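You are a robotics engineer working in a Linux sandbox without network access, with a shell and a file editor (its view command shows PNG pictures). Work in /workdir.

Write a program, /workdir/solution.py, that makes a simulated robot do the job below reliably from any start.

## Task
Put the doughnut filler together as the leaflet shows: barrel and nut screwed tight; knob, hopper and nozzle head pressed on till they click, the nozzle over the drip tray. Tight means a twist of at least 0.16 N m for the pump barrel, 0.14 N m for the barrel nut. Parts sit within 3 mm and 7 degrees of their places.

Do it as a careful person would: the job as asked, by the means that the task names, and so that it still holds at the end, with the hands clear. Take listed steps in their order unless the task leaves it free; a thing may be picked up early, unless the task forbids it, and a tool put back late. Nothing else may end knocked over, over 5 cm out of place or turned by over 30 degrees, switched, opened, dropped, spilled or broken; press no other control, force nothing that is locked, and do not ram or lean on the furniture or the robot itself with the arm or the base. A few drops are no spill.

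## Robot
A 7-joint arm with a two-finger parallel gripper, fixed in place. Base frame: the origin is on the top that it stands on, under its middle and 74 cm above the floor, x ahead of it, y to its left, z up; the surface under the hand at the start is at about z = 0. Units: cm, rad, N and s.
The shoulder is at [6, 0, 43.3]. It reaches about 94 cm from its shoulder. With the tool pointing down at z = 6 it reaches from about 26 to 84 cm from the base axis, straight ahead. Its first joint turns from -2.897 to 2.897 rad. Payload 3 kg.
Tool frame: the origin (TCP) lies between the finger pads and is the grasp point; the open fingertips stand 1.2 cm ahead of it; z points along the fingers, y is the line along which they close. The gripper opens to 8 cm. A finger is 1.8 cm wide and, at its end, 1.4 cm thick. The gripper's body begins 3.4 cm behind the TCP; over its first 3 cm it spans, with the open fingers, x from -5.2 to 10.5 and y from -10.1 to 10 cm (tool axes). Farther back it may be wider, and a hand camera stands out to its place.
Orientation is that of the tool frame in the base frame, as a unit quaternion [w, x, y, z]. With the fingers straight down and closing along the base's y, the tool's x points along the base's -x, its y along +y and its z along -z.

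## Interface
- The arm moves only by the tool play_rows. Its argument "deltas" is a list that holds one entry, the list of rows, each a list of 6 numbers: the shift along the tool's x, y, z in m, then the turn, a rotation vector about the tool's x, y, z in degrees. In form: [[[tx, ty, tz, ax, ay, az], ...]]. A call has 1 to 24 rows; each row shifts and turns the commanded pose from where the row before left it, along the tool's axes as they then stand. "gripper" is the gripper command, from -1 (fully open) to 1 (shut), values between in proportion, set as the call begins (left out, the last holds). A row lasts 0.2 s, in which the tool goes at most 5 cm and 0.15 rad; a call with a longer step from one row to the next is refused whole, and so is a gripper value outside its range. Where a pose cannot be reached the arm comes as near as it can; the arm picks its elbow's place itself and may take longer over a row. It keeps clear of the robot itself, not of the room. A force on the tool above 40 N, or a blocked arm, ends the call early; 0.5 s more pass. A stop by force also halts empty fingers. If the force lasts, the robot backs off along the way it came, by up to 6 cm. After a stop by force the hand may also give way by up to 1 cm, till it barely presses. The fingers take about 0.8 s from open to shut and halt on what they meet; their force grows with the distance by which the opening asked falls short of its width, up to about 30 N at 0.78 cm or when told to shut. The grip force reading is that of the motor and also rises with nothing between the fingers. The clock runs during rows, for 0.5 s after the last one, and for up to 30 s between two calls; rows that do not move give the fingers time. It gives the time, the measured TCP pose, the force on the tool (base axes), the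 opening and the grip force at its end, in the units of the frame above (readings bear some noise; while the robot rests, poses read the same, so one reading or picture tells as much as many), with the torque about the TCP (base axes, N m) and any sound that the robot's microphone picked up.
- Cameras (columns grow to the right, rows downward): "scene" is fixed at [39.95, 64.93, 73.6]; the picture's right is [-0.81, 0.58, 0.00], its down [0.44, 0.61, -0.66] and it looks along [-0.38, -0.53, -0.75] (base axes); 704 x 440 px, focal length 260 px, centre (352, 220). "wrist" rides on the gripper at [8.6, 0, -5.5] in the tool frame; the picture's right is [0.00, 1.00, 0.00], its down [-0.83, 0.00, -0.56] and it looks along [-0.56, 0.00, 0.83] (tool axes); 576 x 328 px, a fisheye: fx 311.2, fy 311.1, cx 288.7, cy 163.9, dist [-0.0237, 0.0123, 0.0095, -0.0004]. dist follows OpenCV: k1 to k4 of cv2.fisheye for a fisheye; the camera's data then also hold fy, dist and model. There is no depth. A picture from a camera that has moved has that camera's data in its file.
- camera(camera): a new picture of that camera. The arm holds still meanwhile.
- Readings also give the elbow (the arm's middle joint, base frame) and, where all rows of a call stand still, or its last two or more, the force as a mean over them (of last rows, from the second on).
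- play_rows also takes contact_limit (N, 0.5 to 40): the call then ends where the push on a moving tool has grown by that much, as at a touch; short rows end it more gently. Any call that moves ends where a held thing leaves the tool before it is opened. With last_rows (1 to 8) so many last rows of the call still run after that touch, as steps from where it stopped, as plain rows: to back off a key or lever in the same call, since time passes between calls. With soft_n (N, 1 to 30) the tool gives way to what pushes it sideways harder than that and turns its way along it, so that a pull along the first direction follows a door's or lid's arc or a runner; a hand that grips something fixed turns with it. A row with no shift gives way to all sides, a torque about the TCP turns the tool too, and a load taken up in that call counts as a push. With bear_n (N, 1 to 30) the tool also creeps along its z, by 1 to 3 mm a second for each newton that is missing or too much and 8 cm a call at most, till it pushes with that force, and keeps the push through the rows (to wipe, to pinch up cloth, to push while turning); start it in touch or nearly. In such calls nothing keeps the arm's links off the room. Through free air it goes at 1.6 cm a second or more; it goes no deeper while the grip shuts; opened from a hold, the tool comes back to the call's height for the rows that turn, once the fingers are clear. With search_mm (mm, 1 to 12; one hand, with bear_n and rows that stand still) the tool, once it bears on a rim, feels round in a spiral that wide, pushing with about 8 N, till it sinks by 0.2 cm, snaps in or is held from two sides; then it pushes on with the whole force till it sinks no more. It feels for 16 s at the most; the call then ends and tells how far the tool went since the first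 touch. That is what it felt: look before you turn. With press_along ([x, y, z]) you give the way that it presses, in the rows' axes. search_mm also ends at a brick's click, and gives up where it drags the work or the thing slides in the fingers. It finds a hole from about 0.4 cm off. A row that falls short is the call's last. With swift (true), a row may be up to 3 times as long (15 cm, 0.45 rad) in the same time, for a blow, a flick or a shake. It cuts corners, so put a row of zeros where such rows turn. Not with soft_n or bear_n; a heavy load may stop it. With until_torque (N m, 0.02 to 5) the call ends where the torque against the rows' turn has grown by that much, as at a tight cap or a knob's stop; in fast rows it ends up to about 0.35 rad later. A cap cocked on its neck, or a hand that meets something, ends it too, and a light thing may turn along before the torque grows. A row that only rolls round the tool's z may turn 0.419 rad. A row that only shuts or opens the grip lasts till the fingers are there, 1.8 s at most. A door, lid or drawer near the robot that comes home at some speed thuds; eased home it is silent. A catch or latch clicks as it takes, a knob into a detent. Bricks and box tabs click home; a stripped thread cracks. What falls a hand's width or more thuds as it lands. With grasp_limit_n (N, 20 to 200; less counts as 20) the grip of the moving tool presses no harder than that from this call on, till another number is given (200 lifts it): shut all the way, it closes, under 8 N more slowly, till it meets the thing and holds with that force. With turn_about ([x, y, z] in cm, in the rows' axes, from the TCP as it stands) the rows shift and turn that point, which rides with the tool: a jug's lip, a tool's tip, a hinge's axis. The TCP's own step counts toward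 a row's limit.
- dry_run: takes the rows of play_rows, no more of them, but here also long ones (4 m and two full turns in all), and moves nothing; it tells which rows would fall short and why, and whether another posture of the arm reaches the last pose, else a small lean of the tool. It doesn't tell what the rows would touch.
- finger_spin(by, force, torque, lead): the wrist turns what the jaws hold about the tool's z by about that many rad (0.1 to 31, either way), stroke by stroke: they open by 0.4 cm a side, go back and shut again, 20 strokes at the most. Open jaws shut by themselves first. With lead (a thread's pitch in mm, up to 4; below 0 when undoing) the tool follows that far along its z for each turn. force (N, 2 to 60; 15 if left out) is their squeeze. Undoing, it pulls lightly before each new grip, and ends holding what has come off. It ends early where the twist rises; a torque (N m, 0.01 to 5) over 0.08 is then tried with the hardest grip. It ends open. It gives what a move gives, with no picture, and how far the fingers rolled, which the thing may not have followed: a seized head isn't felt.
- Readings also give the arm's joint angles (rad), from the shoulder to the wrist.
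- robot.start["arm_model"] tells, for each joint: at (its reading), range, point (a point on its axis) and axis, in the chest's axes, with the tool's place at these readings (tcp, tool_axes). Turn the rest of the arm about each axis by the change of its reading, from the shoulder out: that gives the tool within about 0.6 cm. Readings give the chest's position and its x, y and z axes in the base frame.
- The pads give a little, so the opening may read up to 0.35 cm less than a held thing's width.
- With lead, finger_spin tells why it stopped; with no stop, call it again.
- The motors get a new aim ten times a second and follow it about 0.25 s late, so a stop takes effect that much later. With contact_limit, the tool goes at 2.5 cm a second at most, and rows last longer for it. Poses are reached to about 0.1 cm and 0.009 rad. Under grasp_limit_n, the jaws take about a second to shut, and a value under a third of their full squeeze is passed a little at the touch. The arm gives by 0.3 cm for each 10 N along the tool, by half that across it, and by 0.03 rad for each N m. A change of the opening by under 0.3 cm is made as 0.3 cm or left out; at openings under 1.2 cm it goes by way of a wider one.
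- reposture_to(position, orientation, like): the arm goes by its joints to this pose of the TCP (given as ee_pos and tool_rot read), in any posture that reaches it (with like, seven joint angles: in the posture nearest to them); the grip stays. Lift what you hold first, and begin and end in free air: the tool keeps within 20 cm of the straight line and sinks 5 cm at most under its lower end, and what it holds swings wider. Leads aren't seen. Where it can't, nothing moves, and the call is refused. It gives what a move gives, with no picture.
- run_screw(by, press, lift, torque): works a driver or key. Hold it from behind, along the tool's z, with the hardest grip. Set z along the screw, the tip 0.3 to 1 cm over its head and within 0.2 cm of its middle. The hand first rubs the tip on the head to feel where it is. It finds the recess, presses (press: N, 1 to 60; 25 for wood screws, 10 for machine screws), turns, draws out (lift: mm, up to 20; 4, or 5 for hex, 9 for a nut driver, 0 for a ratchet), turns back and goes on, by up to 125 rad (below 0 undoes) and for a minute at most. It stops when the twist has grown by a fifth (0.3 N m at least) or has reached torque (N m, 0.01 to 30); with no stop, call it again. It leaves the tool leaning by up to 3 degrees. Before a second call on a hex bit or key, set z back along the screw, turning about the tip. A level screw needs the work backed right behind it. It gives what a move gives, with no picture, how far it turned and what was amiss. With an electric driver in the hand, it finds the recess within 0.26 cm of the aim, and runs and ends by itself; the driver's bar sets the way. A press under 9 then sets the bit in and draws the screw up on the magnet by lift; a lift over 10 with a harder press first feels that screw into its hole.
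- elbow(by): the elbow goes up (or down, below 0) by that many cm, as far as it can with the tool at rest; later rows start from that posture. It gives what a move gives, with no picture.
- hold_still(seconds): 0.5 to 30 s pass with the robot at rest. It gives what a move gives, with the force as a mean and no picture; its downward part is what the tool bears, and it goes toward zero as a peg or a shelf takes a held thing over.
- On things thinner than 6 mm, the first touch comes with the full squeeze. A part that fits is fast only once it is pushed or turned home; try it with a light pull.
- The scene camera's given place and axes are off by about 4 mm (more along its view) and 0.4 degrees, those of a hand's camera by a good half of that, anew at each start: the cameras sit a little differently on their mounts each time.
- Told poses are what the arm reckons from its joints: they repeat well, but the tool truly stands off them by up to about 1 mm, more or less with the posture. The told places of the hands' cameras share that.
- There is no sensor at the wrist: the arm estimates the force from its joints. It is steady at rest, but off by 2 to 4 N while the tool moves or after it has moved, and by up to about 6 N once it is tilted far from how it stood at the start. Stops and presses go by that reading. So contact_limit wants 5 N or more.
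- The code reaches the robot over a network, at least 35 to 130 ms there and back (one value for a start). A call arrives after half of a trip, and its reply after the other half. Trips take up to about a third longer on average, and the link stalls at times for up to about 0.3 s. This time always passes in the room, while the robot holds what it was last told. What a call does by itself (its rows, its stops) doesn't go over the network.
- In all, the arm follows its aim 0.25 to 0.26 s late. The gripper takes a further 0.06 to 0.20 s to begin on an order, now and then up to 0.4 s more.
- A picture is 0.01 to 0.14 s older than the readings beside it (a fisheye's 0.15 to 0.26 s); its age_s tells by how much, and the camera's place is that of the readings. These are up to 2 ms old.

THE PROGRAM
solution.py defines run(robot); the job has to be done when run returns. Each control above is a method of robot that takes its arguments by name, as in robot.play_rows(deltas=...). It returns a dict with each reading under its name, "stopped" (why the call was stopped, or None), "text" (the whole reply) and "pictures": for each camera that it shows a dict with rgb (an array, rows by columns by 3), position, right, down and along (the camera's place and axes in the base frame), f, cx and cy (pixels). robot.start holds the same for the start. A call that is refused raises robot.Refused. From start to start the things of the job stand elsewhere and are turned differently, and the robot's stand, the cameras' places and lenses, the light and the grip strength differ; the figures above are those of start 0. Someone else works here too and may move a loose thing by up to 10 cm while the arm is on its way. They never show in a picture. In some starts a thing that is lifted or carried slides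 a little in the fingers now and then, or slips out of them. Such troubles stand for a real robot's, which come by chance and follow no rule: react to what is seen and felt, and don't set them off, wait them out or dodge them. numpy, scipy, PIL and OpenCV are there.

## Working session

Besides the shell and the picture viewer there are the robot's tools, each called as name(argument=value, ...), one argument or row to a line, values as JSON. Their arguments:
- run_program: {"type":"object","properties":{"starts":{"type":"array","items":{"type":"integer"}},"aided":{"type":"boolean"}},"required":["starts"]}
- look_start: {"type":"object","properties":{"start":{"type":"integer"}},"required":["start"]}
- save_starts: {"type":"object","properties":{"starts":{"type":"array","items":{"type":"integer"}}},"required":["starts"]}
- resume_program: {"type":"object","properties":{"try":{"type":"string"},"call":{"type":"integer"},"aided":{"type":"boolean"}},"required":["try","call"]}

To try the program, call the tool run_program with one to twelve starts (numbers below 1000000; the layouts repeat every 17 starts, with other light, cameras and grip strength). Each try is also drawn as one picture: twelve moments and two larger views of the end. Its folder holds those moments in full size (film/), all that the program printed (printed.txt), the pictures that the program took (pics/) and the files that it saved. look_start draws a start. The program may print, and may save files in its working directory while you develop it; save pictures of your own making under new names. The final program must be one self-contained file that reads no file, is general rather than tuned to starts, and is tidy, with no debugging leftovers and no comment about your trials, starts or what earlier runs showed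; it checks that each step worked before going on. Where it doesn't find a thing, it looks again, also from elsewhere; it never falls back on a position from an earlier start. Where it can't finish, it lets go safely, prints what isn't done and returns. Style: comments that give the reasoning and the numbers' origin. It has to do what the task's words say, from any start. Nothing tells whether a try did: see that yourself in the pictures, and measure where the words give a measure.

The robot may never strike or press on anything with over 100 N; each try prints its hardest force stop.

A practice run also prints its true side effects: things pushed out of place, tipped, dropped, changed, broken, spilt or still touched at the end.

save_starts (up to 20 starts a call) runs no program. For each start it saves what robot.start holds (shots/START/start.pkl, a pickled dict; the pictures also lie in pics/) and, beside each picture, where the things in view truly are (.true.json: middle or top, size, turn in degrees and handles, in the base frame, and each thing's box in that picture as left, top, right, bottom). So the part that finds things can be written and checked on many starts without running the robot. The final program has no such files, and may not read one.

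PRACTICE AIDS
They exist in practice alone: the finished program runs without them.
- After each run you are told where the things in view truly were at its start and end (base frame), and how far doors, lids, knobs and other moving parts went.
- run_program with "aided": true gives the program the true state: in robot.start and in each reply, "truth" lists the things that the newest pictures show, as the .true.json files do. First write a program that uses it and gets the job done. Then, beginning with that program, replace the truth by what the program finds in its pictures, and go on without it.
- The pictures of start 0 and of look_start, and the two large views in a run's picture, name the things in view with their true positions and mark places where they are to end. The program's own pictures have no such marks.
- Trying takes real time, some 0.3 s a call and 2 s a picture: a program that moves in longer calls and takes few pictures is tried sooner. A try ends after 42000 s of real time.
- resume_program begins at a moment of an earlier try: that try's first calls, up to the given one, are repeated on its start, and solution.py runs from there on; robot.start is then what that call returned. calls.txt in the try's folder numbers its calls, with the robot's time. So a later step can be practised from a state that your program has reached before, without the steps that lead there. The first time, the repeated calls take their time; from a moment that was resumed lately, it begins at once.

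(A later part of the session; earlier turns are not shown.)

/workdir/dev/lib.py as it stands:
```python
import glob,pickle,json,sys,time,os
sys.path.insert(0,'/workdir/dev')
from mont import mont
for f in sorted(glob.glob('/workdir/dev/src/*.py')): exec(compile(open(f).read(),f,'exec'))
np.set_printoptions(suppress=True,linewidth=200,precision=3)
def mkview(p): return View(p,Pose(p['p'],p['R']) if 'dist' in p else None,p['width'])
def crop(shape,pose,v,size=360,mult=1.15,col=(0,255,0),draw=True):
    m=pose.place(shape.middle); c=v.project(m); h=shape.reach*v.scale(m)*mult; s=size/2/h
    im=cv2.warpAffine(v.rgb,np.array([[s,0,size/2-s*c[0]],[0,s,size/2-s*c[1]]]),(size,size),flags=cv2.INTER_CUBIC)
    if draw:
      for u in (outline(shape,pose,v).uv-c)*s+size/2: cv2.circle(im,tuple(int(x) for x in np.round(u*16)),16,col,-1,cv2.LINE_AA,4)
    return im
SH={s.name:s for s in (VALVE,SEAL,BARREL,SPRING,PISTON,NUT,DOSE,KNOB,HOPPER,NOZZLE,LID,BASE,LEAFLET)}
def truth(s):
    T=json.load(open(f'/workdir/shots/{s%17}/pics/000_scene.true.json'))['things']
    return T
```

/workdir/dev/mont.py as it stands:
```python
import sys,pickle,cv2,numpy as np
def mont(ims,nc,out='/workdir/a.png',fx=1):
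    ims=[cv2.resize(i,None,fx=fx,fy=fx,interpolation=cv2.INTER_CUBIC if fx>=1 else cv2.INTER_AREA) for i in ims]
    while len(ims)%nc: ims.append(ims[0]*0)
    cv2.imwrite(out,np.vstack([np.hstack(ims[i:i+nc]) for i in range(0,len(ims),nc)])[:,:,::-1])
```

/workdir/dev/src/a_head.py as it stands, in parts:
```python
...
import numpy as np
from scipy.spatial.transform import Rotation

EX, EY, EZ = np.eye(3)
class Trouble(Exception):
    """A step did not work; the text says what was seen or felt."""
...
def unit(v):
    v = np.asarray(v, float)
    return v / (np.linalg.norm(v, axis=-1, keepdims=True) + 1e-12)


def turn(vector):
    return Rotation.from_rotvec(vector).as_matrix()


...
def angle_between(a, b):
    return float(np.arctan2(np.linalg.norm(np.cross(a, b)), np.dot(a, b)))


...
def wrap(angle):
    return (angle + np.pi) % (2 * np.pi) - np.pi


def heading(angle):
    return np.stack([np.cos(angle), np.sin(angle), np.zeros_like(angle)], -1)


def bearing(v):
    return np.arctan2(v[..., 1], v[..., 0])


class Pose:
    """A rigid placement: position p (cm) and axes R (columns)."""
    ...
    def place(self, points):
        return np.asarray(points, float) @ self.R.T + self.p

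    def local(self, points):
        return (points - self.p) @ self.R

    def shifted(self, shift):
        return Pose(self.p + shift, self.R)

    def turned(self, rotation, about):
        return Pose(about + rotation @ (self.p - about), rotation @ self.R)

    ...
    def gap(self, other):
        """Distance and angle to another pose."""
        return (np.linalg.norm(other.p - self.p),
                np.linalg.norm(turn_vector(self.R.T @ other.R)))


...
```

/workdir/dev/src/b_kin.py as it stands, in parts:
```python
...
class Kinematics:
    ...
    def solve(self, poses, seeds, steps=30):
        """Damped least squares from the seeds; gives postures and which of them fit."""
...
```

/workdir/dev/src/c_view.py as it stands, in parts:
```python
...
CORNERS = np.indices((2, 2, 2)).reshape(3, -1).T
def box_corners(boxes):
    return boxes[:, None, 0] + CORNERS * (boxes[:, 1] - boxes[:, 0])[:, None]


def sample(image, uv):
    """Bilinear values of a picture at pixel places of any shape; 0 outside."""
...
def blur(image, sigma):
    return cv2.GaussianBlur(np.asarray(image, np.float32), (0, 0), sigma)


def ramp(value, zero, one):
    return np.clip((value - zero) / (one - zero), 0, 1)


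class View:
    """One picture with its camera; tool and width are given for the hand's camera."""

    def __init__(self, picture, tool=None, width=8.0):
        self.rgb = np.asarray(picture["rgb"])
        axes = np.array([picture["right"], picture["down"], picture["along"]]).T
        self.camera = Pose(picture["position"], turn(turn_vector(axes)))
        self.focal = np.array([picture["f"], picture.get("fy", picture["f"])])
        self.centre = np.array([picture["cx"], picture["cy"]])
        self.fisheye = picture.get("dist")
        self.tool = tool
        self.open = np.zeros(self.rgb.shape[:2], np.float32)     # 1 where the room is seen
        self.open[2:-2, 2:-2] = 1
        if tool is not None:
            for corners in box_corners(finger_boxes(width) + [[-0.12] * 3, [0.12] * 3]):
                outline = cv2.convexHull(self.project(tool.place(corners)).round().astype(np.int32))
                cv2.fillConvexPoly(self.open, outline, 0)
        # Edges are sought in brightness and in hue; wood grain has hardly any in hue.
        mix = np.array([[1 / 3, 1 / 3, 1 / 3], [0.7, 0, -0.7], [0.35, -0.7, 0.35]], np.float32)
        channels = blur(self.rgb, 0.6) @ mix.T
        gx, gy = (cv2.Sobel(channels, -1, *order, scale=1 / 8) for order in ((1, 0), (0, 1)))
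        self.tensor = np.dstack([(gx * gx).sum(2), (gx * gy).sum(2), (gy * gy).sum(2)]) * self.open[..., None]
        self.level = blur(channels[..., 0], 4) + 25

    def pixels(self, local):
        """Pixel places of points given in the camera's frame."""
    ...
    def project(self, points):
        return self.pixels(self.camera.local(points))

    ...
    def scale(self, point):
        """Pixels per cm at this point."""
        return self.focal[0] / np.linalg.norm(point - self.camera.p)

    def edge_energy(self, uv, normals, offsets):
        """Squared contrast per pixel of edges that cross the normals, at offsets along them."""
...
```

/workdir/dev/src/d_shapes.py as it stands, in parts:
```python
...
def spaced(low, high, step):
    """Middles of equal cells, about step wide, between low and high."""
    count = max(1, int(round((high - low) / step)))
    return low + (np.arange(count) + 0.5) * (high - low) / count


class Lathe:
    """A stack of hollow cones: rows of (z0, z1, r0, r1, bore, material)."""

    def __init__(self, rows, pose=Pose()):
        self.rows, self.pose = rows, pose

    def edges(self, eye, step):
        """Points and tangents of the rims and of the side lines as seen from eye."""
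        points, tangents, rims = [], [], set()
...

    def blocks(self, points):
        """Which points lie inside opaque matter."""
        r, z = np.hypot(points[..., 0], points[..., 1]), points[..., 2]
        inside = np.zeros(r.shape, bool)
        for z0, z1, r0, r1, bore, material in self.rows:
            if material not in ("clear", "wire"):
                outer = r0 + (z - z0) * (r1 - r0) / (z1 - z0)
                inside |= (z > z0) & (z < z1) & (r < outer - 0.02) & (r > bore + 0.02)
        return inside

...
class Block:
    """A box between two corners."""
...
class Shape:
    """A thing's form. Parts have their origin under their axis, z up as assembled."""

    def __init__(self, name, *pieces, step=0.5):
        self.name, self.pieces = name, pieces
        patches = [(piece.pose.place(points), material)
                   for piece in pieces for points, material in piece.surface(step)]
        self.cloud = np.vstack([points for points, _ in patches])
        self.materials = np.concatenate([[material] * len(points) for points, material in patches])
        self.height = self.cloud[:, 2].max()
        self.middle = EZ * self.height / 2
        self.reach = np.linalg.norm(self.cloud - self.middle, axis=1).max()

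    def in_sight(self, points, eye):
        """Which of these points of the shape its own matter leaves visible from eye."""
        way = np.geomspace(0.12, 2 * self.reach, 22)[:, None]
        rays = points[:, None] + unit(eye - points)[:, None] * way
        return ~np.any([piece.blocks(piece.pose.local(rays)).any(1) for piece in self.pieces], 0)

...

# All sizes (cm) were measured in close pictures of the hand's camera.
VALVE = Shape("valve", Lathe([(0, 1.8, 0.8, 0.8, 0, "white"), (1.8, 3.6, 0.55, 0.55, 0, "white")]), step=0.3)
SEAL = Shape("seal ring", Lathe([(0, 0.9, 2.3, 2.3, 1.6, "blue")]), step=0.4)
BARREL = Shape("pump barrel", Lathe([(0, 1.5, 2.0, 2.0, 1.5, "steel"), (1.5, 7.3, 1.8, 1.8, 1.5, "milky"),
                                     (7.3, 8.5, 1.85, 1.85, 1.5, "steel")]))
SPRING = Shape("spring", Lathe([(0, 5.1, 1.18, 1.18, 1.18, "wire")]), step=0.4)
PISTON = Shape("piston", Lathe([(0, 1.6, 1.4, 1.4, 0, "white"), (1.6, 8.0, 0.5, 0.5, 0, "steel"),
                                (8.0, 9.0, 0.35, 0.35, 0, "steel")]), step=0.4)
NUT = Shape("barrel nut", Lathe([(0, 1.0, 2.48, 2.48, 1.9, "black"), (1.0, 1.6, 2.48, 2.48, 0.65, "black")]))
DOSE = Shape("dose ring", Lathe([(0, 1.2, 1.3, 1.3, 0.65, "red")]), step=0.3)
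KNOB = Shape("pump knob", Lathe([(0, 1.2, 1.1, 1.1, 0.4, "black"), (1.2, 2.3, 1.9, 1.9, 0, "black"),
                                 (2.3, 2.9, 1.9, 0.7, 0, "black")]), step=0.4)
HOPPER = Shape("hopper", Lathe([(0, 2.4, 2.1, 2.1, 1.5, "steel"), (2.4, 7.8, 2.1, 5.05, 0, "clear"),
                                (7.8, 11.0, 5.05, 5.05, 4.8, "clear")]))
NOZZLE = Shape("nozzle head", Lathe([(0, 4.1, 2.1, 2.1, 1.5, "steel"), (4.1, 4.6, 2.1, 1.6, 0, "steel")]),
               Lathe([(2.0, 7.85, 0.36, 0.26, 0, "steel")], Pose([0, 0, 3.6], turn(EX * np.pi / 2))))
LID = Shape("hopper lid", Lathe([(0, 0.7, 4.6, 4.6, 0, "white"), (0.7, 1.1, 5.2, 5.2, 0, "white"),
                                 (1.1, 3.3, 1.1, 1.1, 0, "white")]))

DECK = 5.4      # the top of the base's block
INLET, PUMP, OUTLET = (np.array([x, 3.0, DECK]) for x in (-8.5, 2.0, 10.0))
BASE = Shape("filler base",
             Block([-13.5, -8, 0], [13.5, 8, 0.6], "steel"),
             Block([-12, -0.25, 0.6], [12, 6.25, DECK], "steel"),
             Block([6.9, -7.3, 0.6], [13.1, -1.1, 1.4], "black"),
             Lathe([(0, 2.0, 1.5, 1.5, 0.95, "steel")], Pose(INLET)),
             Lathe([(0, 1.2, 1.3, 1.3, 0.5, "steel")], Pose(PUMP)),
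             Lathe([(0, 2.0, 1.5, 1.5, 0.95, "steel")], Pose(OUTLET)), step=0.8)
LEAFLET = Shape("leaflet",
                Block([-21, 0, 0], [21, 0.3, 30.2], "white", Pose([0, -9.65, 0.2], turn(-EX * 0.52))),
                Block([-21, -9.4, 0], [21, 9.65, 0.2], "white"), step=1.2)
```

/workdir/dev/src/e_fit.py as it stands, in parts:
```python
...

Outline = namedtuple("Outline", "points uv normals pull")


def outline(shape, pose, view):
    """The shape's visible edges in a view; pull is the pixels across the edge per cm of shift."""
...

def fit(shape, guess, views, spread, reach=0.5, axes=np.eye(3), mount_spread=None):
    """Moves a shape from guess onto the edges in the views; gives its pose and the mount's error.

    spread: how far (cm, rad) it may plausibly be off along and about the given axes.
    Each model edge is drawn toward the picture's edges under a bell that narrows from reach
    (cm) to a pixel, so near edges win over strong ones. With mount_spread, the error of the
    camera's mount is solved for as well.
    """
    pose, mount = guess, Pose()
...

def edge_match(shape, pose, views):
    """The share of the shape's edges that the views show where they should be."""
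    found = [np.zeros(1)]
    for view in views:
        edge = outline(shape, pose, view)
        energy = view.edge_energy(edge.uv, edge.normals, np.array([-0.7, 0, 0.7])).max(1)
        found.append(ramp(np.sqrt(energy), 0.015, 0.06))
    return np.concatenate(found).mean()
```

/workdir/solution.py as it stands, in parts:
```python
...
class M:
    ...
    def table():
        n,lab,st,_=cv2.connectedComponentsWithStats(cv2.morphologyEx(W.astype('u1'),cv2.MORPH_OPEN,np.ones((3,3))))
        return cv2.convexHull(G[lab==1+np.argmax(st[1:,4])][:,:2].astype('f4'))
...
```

```bash
cd /workdir; python3 - <<'E'
import re
f='dev/src/c_view.py'; s=open(f).read()
s=s.replace('''        self.level = blur(channels[..., 0], 4) + 25
''','''        self.level = blur(channels[..., 0], 4) + 25
        self.colours = colour_classes(self.rgb)
''')
s=s.replace('''class View:''','''def colour_classes(rgb):
    """How far each pixel is wood, pale, dark, black, blue or red (0 to 1).

    The table's wood is the reference, which cancels exposure and colour cast. Against it, in
    log units, white, steel and black are 0.35 to 0.43 bluer, the mats 0.5 bluer and 0.7 darker,
    the seal rings 1.4 bluer and the dose ring 0.7 redder.
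    """
    red, green, blue = np.log(blur(rgb, 0.8) + 4).transpose(2, 0, 1)
    tone = np.stack([green, red - green, blue - red])
    brown = (green > 3.8) & (tone[1] > 0.03) & (tone[1] < 0.5) & (green - blue > 0.07)
    wood = np.median(tone[:, brown][:, ::7], 1) if brown.mean() > 0.01 else np.array([5.0, 0.16, -0.34])
    light, redder, bluer = tone - wood.astype(np.float32)[:, None, None]
    grey = ramp(bluer, 0.1, 0.22) * ramp(bluer, 0.95, 0.7)
    dark = grey * ramp(light, -0.22, -0.42)
    mat = np.median(light[dark > 0.9][::7]) if (dark > 0.9).mean() > 0.05 else -0.65
    unlike_mat = ramp(mat - blur(light, 1.5), 0.05, 0.3) + ramp(blur(bluer, 1.5), 0.47, 0.39)
    return {"wood": ramp(np.abs(bluer), 0.2, 0.1) * ramp(np.abs(redder), 0.15, 0.08) * ramp(light, -1.0, -0.7),
            "pale": grey - dark, "dark": dark, "black": dark * np.minimum(1, 0.2 + unlike_mat),
            "blue": ramp(bluer, 0.75, 1.05), "red": ramp(redder, 0.2, 0.4)}


class View:''')
s=s.rstrip()+'''

    def region(self, polygons, convex=True):
        """The pixels that these 3-D polygons cover."""
        mask = np.zeros(self.open.shape, np.uint8)
        for polygon in polygons:
            uv = np.clip(self.project(polygon), -5000, 5000).round().astype(np.int32)
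            cv2.fillPoly(mask, [cv2.convexHull(uv) if convex else uv], 1)
        return mask

    def silhouette(self, shape, pose):
        return self.region([pose.place(face) for face in shape.faces], convex=shape.reach < 10)


def grown(mask, pixels):
    size = 2 * int(round(pixels)) + 1
    return cv2.dilate(mask.astype(np.uint8), cv2.getStructuringElement(cv2.MORPH_ELLIPSE, (size, size)))


'''
open(f,'w').write(s)

f='dev/src/d_shapes.py'; s=open(f).read()
a=s.index('    def __init__(self, rows'); b=s.index('    def blocks')
s=s[:a]+'''    def __init__(self, rows, pose=Pose(), bevel=0.03):
        self.rows, self.pose, self.rims = rows, pose, []
        none = (0, 0, 0, 0, np.inf, None)
        for below, above in zip([none] + rows, rows + [none]):
            z = above[0] if above[5] else below[1]
            # A broken edge shows at the middle of its bevel.
            if below[3] != above[2]:
                self.rims.append((z + bevel * np.sign(above[2] - below[3]), max(below[3], above[2]) - bevel))
                self.rims.append((z, min(below[3], above[2])))
            elif below[4] == above[4] or below[5] != above[5]:
                self.rims.append((z, above[2]))
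            if below[4] != above[4] and min(below[4], above[4]) > 0 and (below[5], above[5]) != ("clear",) * 2:
                self.rims.append((z + bevel * np.sign(below[4] - above[4]), min(below[4], above[4]) + bevel))

    def edges(self, eye, step):
        """Points and tangents of the rims and of the side lines as seen from eye."""
        points, tangents = [], []
        for z0, z1, r0, r1, _, _ in self.rows:
            slope = (r1 - r0) / (z1 - z0)
            grazing = (r0 + slope * (eye[2] - z0)) / (np.hypot(*eye[:2]) + 1e-9)
            if abs(grazing) < 1:
                z = spaced(0, z1 - z0, step / max(0.2, np.hypot(*unit(eye - EZ * z0)[:2])))[:, None]
                for out in heading(bearing(eye) + np.arccos(grazing) * np.array([-1, 1])):
                    points.append(out * (r0 + slope * z) + EZ * (z0 + z))
                    tangents.append(np.tile(unit(out * slope + EZ), (len(z), 1)))
        for z, r in self.rims:
            if r > 0:
                around = spaced(0, 2 * np.pi, step / r)
                points.append(heading(around) * r + EZ * z)
                tangents.append(heading(around + np.pi / 2))
        return np.vstack(points), np.vstack(tangents)

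    def faces(self):
        """Point sets whose convex outlines add up to the silhouette."""
        circle = heading(spaced(0, 2 * np.pi, 0.25))
        return [np.vstack([circle * r0 + EZ * z0, circle * r1 + EZ * z1]) for z0, z1, r0, r1, _, _ in self.rows]

'''+s[b:]
s=s.replace('''    def blocks(self, points):
        return ((points''','''    def faces(self):
        """The six faces' borders, finely divided since the fisheye bends them."""
        corners = box_corners(self.ends[None])[0]
        return [divided(corners[CORNERS[:, k] == side][[0, 1, 3, 2]]) for k in range(3) for side in (0, 1)]

    def blocks(self, points):
        return ((points''')
s=s.replace('''class Lathe:''','''def divided(polygon, count=12):
    """A closed polygon with each side cut into count pieces."""
    return np.linspace(polygon, np.roll(polygon, -1, 0), count, endpoint=False, axis=1).reshape(-1, 3)


class Lathe:''')
s=s.replace('''def __init__(self, name, *pieces, step=0.5):
        self.name, self.pieces = name, pieces
''','''def __init__(self, name, colour, *pieces, step=0.5, lies=(), symmetric=False):
        """lies: the turns (degrees) from upright in which it also rests; symmetric: ends alike."""
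        self.name, self.colour, self.pieces, self.symmetric = name, colour, pieces, symmetric
        self.round = len(pieces) == 1
        self.rests = [turn(np.radians(vector)) for vector in [(0, 0, 0), *lies]]
        self.faces = [piece.pose.place(face) for piece in pieces for face in piece.faces()]
''')
s=s.replace('np.geomspace(0.12,','np.geomspace(0.18,')
s=s.replace('''    def in_sight(''','''    def resting(self, R, spot):
        """The pose, turned by R, that has the middle over spot and the lowest point at its height."""
        return Pose(spot - (R @ self.middle) * [1, 1, 0] - EZ * (self.cloud @ R[2]).min(), R)

    def in_sight(''')
s=s[:s.index('# All sizes')]+'''# All sizes (cm) were measured in close pictures of the hand's camera.
VALVE = Shape("valve", "pale",
              Lathe([(0, 1.8, 0.8, 0.8, 0, "white"), (1.8, 3.6, 0.55, 0.55, 0, "white")]),
              step=0.3, lies=[(0, 91, 0), (0, 180, 0)])
SEAL = Shape("seal ring", "blue", Lathe([(0, 0.9, 2.3, 2.3, 1.6, "blue")]), step=0.4, symmetric=True)
BARREL = Shape("pump barrel", "pale",
               Lathe([(0, 1.5, 2.0, 2.0, 1.42, "steel"), (1.5, 7.3, 1.8, 1.8, 1.5, "milky"),
                      (7.3, 8.5, 1.85, 1.85, 1.5, "steel")]),
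               lies=[(0, 91, 0), (0, 180, 0)])
SPRING = Shape("spring", "pale", Lathe([(0, 5.1, 1.18, 1.18, 0, "wire")], bevel=0.08),
               step=0.4, lies=[(0, 90, 0)], symmetric=True)
PISTON = Shape("piston", "pale",
               Lathe([(0, 1.6, 1.4, 1.4, 0, "white"), (1.6, 8.0, 0.5, 0.5, 0, "steel"),
                      (8.0, 9.0, 0.35, 0.35, 0, "steel")]),
               step=0.4, lies=[(0, 98, 0)])
NUT = Shape("barrel nut", "black",
            Lathe([(0, 1.0, 2.48, 2.48, 1.9, "black"), (1.0, 1.6, 2.48, 2.48, 0.65, "black")]),
            lies=[(0, 90, 0), (0, 180, 0)])
DOSE = Shape("dose ring", "red", Lathe([(0, 1.2, 1.3, 1.3, 0.65, "red")]),
             step=0.3, lies=[(0, 90, 0)], symmetric=True)
KNOB = Shape("pump knob", "black",
             Lathe([(0, 1.2, 1.1, 1.1, 0.4, "black"), (1.2, 2.3, 1.9, 1.9, 0, "black"),
                    (2.3, 2.9, 1.9, 0.7, 0, "black")]),
             step=0.4, lies=[(0, 64, 0), (0, 180, 0)])
HOPPER = Shape("hopper", "pale",
               Lathe([(0, 1.4, 2.1, 2.1, 1.55, "steel"), (1.4, 2.4, 2.1, 2.1, 0.95, "steel"),
                      (2.4, 7.8, 2.1, 5.05, 1.9, "clear"), (7.8, 11.0, 5.05, 5.05, 4.8, "clear")]),
               lies=[(0, 70, 0), (0, 180, 0)])
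NOZZLE = Shape("nozzle head", "pale",
               Lathe([(0, 2.6, 2.1, 2.1, 1.55, "steel"), (2.6, 4.1, 2.1, 2.1, 0, "steel"),
                      (4.1, 4.6, 2.1, 1.6, 0, "steel")]),
               Lathe([(2.0, 7.85, 0.36, 0.26, 0, "steel")], Pose([0, 0, 3.6], turn(EX * np.pi / 2))),
               lies=[(30, 0, 0), (0, 90, 0), (0, -90, 0), (0, 180, 0)])
LID = Shape("hopper lid", "pale",
            Lathe([(0, 0.7, 4.6, 4.6, 0, "white"), (0.7, 1.1, 5.2, 5.2, 0, "white"),
                   (1.1, 3.3, 1.1, 1.1, 0, "white")]))

DECK = 5.4      # the top of the base's block
INLET, PUMP, OUTLET = (np.array([x, 3.0, DECK]) for x in (-8.5, 2.0, 10.0))
BASE = Shape("filler base", "pale",
             Block([-13.5, -8, 0], [13.5, 8, 0.6], "steel"),
             Block([-12, -0.25, 0.6], [12, 6.25, DECK], "steel"),
             Block([6.9, -7.3, 0.6], [13.1, -1.1, 1.4], "black"),
             Lathe([(0, 2.0, 1.5, 1.5, 0.95, "steel")], Pose(INLET)),
             Lathe([(0, 1.2, 1.3, 1.3, 0.5, "steel")], Pose(PUMP)),
             Lathe([(0, 2.0, 1.5, 1.5, 0.95, "steel")], Pose(OUTLET)), step=0.8)
LEAFLET = Shape("leaflet", "pale",
                Block([-21, 0, 0], [21, 0.3, 30.2], "white", Pose([0, -9.65, 0.2], turn(-EX * 0.52))),
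                Block([-21, -9.4, 0], [21, 9.65, 0.2], "white"), step=1.2)
# The robot's own stand in the base frame: pedestal, plate, and the camera pole on its corner.
STAND = Shape("stand", "black",
              Lathe([(0, 7.5, 12.5, 12.5, 0, "steel"), (7.5, 20, 10, 10, 0, "white")]),
              Block([-21, -13.5, 7.3], [14.2, 21.5, 10], "black"),
              Lathe([(10, 12, 4.5, 4.5, 0, "black"), (12, 75, 2.6, 2.6, 0, "black")], Pose([-17.5, 17, 0])),
              step=1.5)


'''
open(f,'w').write(s)

f='dev/src/e_fit.py'; s=open(f).read()
a=s.index('def fit('); b=s.index('def edge_match')
s=s[:a]+'''def fit_together(sightings, reach, mount_spread):
    """Moves shapes onto the edges in their views; gives their poses and the camera mount's error.

    Each model edge is drawn toward the picture's edges under a bell that narrows from reach
    (cm) to a pixel, so that near edges win over strong ones.
    """
    poses, mount = [s.guess for s in sightings], Pose()
    prior = np.diag(1 / np.square(np.concatenate([s.spread for s in sightings] + [mount_spread])))
    told = {view: view.camera for s in sightings for view in s.views}
    total = np.zeros(len(prior))
    for width in (reach, reach / 2, reach / 5, 0):
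        lines = []
        for k, (s, pose) in enumerate(zip(sightings, poses)):
            middle, unknowns = pose.place(s.shape.middle), np.r_[6 * k:6 * k + 6, -6:0]
            for view in s.views:
                edge = outline(s.shape, pose, view)
                sigma = max(1.0, width * view.scale(middle) / 1.5)
                offsets = np.arange(-3 * sigma - 2, 3 * sigma + 2.1, 0.5 if sigma < 3 else 1.0)
                energy = view.edge_energy(edge.uv, edge.normals, offsets)
                if sigma > 1.5:     # while the bell is wide, all clear edges count alike
                    energy = energy / (1 + energy / 0.06 ** 2)
                pull = edge.pull @ view.camera.R
                J = np.hstack([edge.pull @ s.axes, np.cross(edge.points - middle, edge.pull) @ s.axes,
                               -pull, -np.cross(view.camera.local(edge.points), pull)])
                lines.append((unknowns, J, offsets, energy * (offsets[1] - offsets[0]), sigma))
        move = np.zeros(len(prior))
        for _ in range(7):
            A, b = prior.copy(), -prior @ total
            for unknowns, J, offsets, energy, sigma in lines:
                share = energy * np.exp(-0.5 * ((offsets - (J @ move[unknowns])[:, None]) / sigma) ** 2)
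                mass = share.sum(1) + 1e-12
                # Contrast under 4 % a pixel may be grain; neighbours err alike, so count a third.
                weighted = J.T * (mass / (mass + 0.04 ** 2) / (3 * sigma ** 2))
                A[np.ix_(unknowns, unknowns)] += weighted @ J
                b[unknowns] += weighted @ (share @ offsets / mass)
            move = np.linalg.solve(A, b)
        total += move
        poses = [pose.turned(turn(s.axes @ m[3:]), pose.place(s.shape.middle)).shifted(s.axes @ m[:3])
                 for s, pose, m in zip(sightings, poses, move.reshape(-1, 6))]
        mount = mount @ Pose(move[-6:-3], turn(move[-3:]))
        for view, camera in told.items():
            view.camera = camera @ mount
    for view, camera in told.items():
        view.camera = camera
    return poses, mount


def fit(shape, guess, views, spread, reach=0.5, axes=np.eye(3)):
    return fit_together([Sighting(shape, guess, views, spread, axes)], reach, [1e-6] * 6)[0][0]


'''+s[b:]
s=s.replace('''Outline = namedtuple("Outline", "points uv normals pull")
''','''Outline = namedtuple("Outline", "points uv normals pull")
# spread: how far (cm, rad) the guess may plausibly be off along and about the axes.
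Sighting = namedtuple("Sighting", "shape guess views spread axes", defaults=[np.eye(3)])
''')
open(f,'w').write(s)
E
cat > dev/src/f_find.py <<'E'
# ---------------------------------------------------------- finding things

Found = namedtuple("Found", "score pose")
SLICE = 1.5     # height of a layer of the search grid


def grid(low, high, cell):
    """Points of the table's plane between two corners."""
    x, y = np.meshgrid(np.arange(low[0], high[0], cell), np.arange(low[1], high[1], cell), indexing="ij")
    return np.stack([x, y, 0.0 * x], -1)


class Table:
    """The rectangle round the wood that the views show at z = 0."""

    def __init__(self, views):
        points = grid([-55, -100], [115, 105], 1.0)     # all that the arm reaches, and a little more
        wood = np.any([sample(v.colours["wood"] * v.open, v.project(points)) > 0.6 for v in views], 0)
        wood = cv2.morphologyEx(wood.astype(np.uint8), cv2.MORPH_OPEN, np.ones((3, 3)))
        count, labels, stats, _ = cv2.connectedComponentsWithStats(grown(wood, 2))
        if count < 2:
            raise Trouble("no table is in sight")
        top = (labels == 1 + np.argmax(stats[1:, cv2.CC_STAT_AREA])) & (wood > 0)
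        self.hull = cv2.convexHull(points[top][:, :2].astype(np.float32))
        middle, size, degrees = cv2.minAreaRect(self.hull)
        self.pose, self.half = Pose([*middle, 0], turn(EZ * np.radians(degrees))), np.array(size) / 2
        self.border = divided(self.pose.place(np.array([[1, 1, 0], [1, -1, 0], [-1, -1, 0], [-1, 1, 0]])
                                              * [*(self.half - 1.5), 0]), 30)

    def room(self, points):
        """How far inside the table's edge the points are."""
        return (self.half - np.abs(self.pose.local(points)[..., :2])).min(-1)


class Search:
    """Looks for shapes in what the views show of the table beside the things already known."""

    def __init__(self, views, table, known):
        self.views, self.table = views, table
        self.unclaimed = {v: v.open * v.region([table.border], convex=False) for v in views}
        for shape, pose in known:
            self.claim(shape, pose)

    def claim(self, shape, pose):
        for view in self.views:
            margin = min(8, 1 + 0.3 * view.scale(pose.place(shape.middle)))
            self.unclaimed[view] = self.unclaimed[view] * (1 - grown(view.silhouette(shape, pose), margin))

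    def colour_at(self, colour, points):
        """How much of this colour the views agree on at the points: high inside a thing."""
        total = np.zeros(points.shape[:-1] + (2,))
        for view, mask in self.unclaimed.items():
            total += sample(np.dstack([view.colours[colour] * mask, mask]), view.project(points))
        return total[..., 0] / (total[..., 1] + 0.2)

    def guesses(self, shape, rests, near, radius):
        """Resting poses in which the shape is filled with its colour, with little of it around."""
        cell = max(0.4, shape.reach / 11)
        pad = shape.reach + 5 * cell + 1
        plane = grid(near - radius - pad, near + radius + pad, cell)
        inside = (self.table.room(plane) > 1) & (np.linalg.norm((plane - near)[..., :2], axis=-1) < radius)
        tinted = np.zeros(inside.shape, bool)
        coarse = inside & (np.indices(inside.shape) % 2 == 0).all(0)
        tinted[coarse] = self.colour_at(shape.colour, plane[coarse] + EZ * min(4, shape.height * 0.6)) > 0.25
        spots = np.argwhere(inside & (grown(tinted, 4) > 0))
        if not len(spots):
            return []
        layers = (np.arange(2 * shape.reach // SLICE + 1) + 0.6) * SLICE
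        layers = layers[layers < max(np.ptp(shape.cloud @ R[2]) for R in rests) + SLICE]
        volume, needed = np.zeros(inside.shape + layers.shape, np.float32), grown(tinted, pad / cell + 4) > 0
        volume[needed] = self.colour_at(shape.colour, plane[needed][:, None] + EZ * layers[:, None])
        poses = []
        for rest in rests:
            core, halo = self.stencil(shape, rest, cell)
            yaws = [0.0] if shape.round and abs(rest[2, 2]) > 0.99 else spaced(0, 2 * np.pi, 2 * cell / shape.reach)
            scores = []
            for yaw in yaws:
                means = []
                for points in (core, halo):
                    cells = np.floor(points @ turn(EZ * yaw).T / [cell, cell, SLICE] + [0.5, 0.5, 0]).astype(int)
                    steps = np.array(volume.strides) // volume.itemsize
                    means.append(volume.ravel()[(spots @ steps[:2])[:, None] + cells @ steps].mean(1))
                scores.append(means[0] - means[1])
            scores, places = np.array(scores), plane[tuple(spots.T)]
            floor = max(0.06, 0.4 * scores.max())
            for _ in range(5 if len(yaws) == 1 else 8):
                i, j = np.unravel_index(scores.argmax(), scores.shape)
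                if scores[i, j] < floor:
                    break
                poses.append(shape.resting(turn(EZ * yaws[i]) @ rest, places[j] + 0.25 * EZ * (shape.reach < 10)))
                scores[np.ix_(np.abs(wrap(yaws - np.float64(yaws[i]))) < 0.7,
                              np.linalg.norm(places - places[j], axis=1) < 4 * cell)] = 0
        return poses

    @staticmethod
    def stencil(shape, rest, cell):
        """Points in a resting shape, and points beside it."""
        chance = np.random.default_rng(0)
        body = shape.resting(rest, np.zeros(3)).place(shape.cloud)
        coloured = (shape.materials != "black") | (shape.colour == "black")
        halo = chance.choice(body, 1500) + heading(chance.uniform(0, 2 * np.pi, 1500)) * (0.4 + 2 * cell)
        halo = halo[cKDTree(body[:, :2]).query(halo[:, :2])[0] > 2 * cell]
        halo = np.vstack([halo[:60], body[~coloured][::12]])
        return chance.choice(body[coloured], 80) * [0.85, 0.85, 0.95], halo

    def showing(self, shape, pose, most=5):
        """The nearest views that show most of the shape."""
        points = pose.place(shape.cloud[::7])
        share = {v: sample(v.open if shape.reach > 10 else m, v.project(points)).mean() for v, m in self.unclaimed.items()}
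        ranked = sorted(self.views, key=lambda v: -share[v] * v.scale(pose.p))
        return [v for v in ranked[:most] if share[v] > 0.35]

    def score(self, shape, pose):
        """0 to 1: the edges are where they should be, the colour is right and ends at the outline."""
        views, inner, outer = self.showing(shape, pose), [], []
        coloured = (shape.materials != "black") | (shape.colour == "black")
        for view in views:
            colour, mask = view.colours[shape.colour], view.silhouette(shape, pose)
            seen = shape.cloud[coloured & shape.in_sight(shape.cloud, pose.local(view.camera.p))]
            uv = view.project(pose.place(seen))
            inner.append(sample(colour * self.unclaimed[view], uv).sum() / (sample(self.unclaimed[view], uv).sum() + 1))
            band = (grown(mask, 2 + 0.5 * view.scale(pose.p)) - grown(mask, 1)) * self.unclaimed[view]
            outer.append((colour * band).sum() / (band.sum() + 1))
        if not views:
            return 0.0
        self.last=(edge_match(shape, pose, views),np.mean(inner),np.mean(outer))
        return edge_match(shape, pose, views) * np.sqrt(max(0, np.mean(inner) * (1 - np.mean(outer))))

    def refine(self, shape, guess, reach=0.8):
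        """Fits a guess; parts may lean on a mat's edge, the big things lie flat."""
        lean, lift = (0.08, 0.3) if shape.reach < 10 else (0.003, 0.1)
        views = self.showing(shape, guess)
        pose = fit(shape, guess, views, [reach, reach, lift, lean, lean, 0.3], reach) if views else guess
        return Found(self.score(shape, pose), pose)

    def find(self, shape, near=None, radius=80.0, rests=None):
        """Fitted candidates within radius of a point (or anywhere on the table), the best first."""
        near = self.table.pose.p if near is None else near
        guesses = self.guesses(shape, rests or shape.rests, near, radius)
        found = [self.refine(shape, guess, max(0.8, shape.reach / 7)) for guess in guesses]
        found.sort(key=lambda f: -f.score)
        return sorted([max(f, self.refine(shape, f.pose, 0.5), key=lambda f: f.score) for f in found[:3]] + found[3:],
                      key=lambda f: -f.score)


E
sed -i 's/^from scipy.spatial.transform/from scipy.spatial import cKDTree\nfrom scipy.spatial.transform/' dev/src/a_head.py
cat > dev/tfind.py <<'E'
exec(open('/workdir/dev/lib.py').read())
for d in sys.argv[1:]:
    s=int(d.split('start')[1]); P=pickle.load(open(d+'/pics.pkl','rb')); t0=time.time()
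    vs=[mkview(p) for p in P if p['tag'] in('in','out')]; tb=Table(vs); S=Search(vs,tb,[(STAND,Pose())]); out=[]
    for sh in (LEAFLET,BASE,LID,HOPPER,BARREL,SEAL,SEAL,DOSE,NOZZLE,PISTON,NUT,KNOB,SPRING,VALVE,VALVE):
        F=S.find(sh)
        if not F: out.append(sh.name+' NONE'); continue
        f=F[0]; c=f.pose.place((sh.cloud.min(0)+sh.cloud.max(0))/2); S.score(sh,f.pose)
        T=[t for k in (0,17) for t in json.load(open(f'/workdir/shots/{s%17+k}/pics/000_scene.true.json'))['things'] if t['name']==sh.name]
        e,dt=min([(np.linalg.norm(c-t['centre']),abs(np.degrees(f.pose.tilt)-t['tilt'])) for t in T] or [(0,0)])
        m=f.pose.place(sh.middle)
        oth=max([g.score for g in F if np.linalg.norm(g.pose.place(sh.middle)-m)>4 and min([np.linalg.norm(g.pose.place(sh.middle)-t['centre']) for t in T]+[9])>4]+[0])
        alt=max([g.score for g in F if np.linalg.norm(g.pose.place(sh.middle)-m)<4 and (angle_between(g.pose.axis,f.pose.axis) if sh.round else g.pose.gap(f.pose)[1])>.5]+[0])
        out.append(f"{sh.name.split()[-1 if sh in(LID,BARREL,NUT,KNOB,BASE) else 0][:4]} {f.score*100:.0f}/{oth*100:.0f}/{alt*100:.0f}"+(f" !!e{e:.1f} t{dt:.0f}" if e>.7 or dt>8 else ''))
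        S.claim(sh,f.pose)
    print(s,(tb.half*2).round(),f'{time.time()-t0:.0f}s',' | '.join(out),flush=True)
E
export OMP_NUM_THREADS=1 OPENBLAS_NUM_THREADS=1; ls -d runs/008_* | xargs -P2 -n1 python3 dev/tfind.py
```

```text
1 [ 83. 129.] 15s leaf 73/40/50 | base 69/19/11 !!e0.8 t1 | lid 82/0/0 | hopp 74/26/16 | barr 54/29/51 !!e0.9 t2 | seal 97/0/0 !!e1.0 t3 | seal 90/0/0 | dose 91/0/66 !!e1.0 t6 | nozz 57/20/46 !!e1.0 t0 | pist 64/34/0 | nut 54/36/41 !!e1.0 t5 | knob 56/15/53 !!e1.0 t55 | spri 72/30/25 !!e0.8 t1 | valv 79/0/78 | valv 79/0/78 !!e0.9 t177
0 [ 85. 130.] 15s leaf 64/36/41 | base 69/18/0 !!e1.0 t2 | lid 86/0/0 !!e0.9 t1 | hopp 77/22/21 | barr 53/13/49 !!e0.9 t2 | seal 95/0/0 !!e0.8 t1 | seal 93/0/0 !!e0.9 t2 | dose 93/0/67 !!e1.0 t6 | nozz 55/16/40 !!e1.2 t2 | pist 70/39/0 !!e0.9 t2 | nut 72/18/49 | knob 56/21/53 !!e0.8 t29 | spri 77/24/24 | valv 79/0/69 !!e1.0 t1 | valv 70/0/68 !!e1.0 t0
2 [ 86. 130.] 14s leaf 69/14/38 | base 70/31/0 !!e1.0 t1 | lid 85/0/0 !!e0.9 t0 | hopp 79/13/19 !!e0.9 t1 | barr 55/38/51 !!e0.9 t1 | seal 93/0/0 !!e0.9 t1 | seal 92/0/0 !!e1.0 t1 | dose 89/0/64 !!e1.0 t1 | nozz 64/13/58 !!e0.9 t11 | pist 70/37/0 !!e0.9 t1 | nut 29/22/18 !!e2.0 t155 | knob 29/15/21 !!e0.9 t1 | spri 76/37/20 | valv 83/10/81 !!e0.8 t0 | valv 72/18/71 !!e1.0 t1
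3 [ 86. 131.] 14s leaf 67/37/44 | base 69/32/11 !!e0.8 t1 | lid 86/0/0 | hopp 66/15/15 !!e0.7 t2 | barr 55/34/54 | seal 87/0/0 | seal 77/0/0 | dose 91/0/72 !!e0.8 t9 | nozz 58/15/42 | pist 70/34/0 | nut 43/23/32 | knob 56/10/56 | spri 79/21/23 | valv 72/0/71 !!e0.4 t175 | valv 68/0/67
4 [ 85. 130.] 16s leaf 69/17/44 | base 68/24/8 | lid 83/0/0 | hopp 76/21/22 | barr 59/25/56 | seal 95/0/0 | seal 77/0/0 | dose 81/0/54 | nozz 54/17/41 | pist 62/32/0 | nut 73/39/57 | knob 34/25/26 | spri 71/31/30 | valv 74/0/54 | valv 73/0/72 !!e0.6 t175
5 [ 84. 129.] 15s leaf 66/17/22 | base 69/12/0 !!e0.9 t1 | lid 87/0/0 !!e0.8 t0 | hopp 76/30/19 !!e0.7 t1 | barr 55/16/51 | seal 95/0/0 !!e1.1 t2 | seal 77/0/0 !!e0.7 t1 | dose 58/0/45 !!e1.1 t5 | nozz 54/13/40 !!e0.7 t5 | pist 71/35/0 !!e1.1 t1 | nut 57/25/44 !!e0.8 t4 | knob 59/18/58 | spri 82/26/31 !!e0.8 t2 | valv 84/0/80 | valv 82/0/79
7 [ 86. 130.] 14s leaf 72/29/52 | base 66/25/11 | lid 86/0/0 | hopp 73/17/23 | barr 59/20/56 | seal 78/0/0 | seal 78/0/0 | dose 88/0/59 | nozz 59/20/43 | pist 72/38/0 | nut 44/29/32 | knob 59/16/55 | spri 75/29/33 | valv 85/0/85 | valv 76/0/74 !!e0.2 t178
6 [ 85. 130.] 15s leaf 71/18/46 | base 64/20/12 !!e0.8 t1 | lid 84/0/0 | hopp 42/16/23 | barr 56/28/53 | seal 97/0/0 | seal 72/0/0 | dose 88/0/67 | nozz 56/15/37 !!e0.7 t1 | pist 70/33/0 !!e1.0 t1 | nut 73/22/51 !!e0.8 t4 | knob 63/15/60 | spri 67/34/27 | valv 81/0/76 | valv 64/0/55
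8 [ 85. 130.] 14s leaf 71/16/46 | base 69/23/10 | lid 88/0/0 | hopp 77/17/21 | barr 60/24/58 | seal 96/0/0 | seal 78/0/0 | dose 87/0/65 | nozz 57/16/39 | pist 69/33/0 | nut 41/29/29 | knob 63/14/58 !!e0.5 t32 | spri 76/33/35 | valv 88/0/83 | valv 78/0/76 !!e0.3 t176
```

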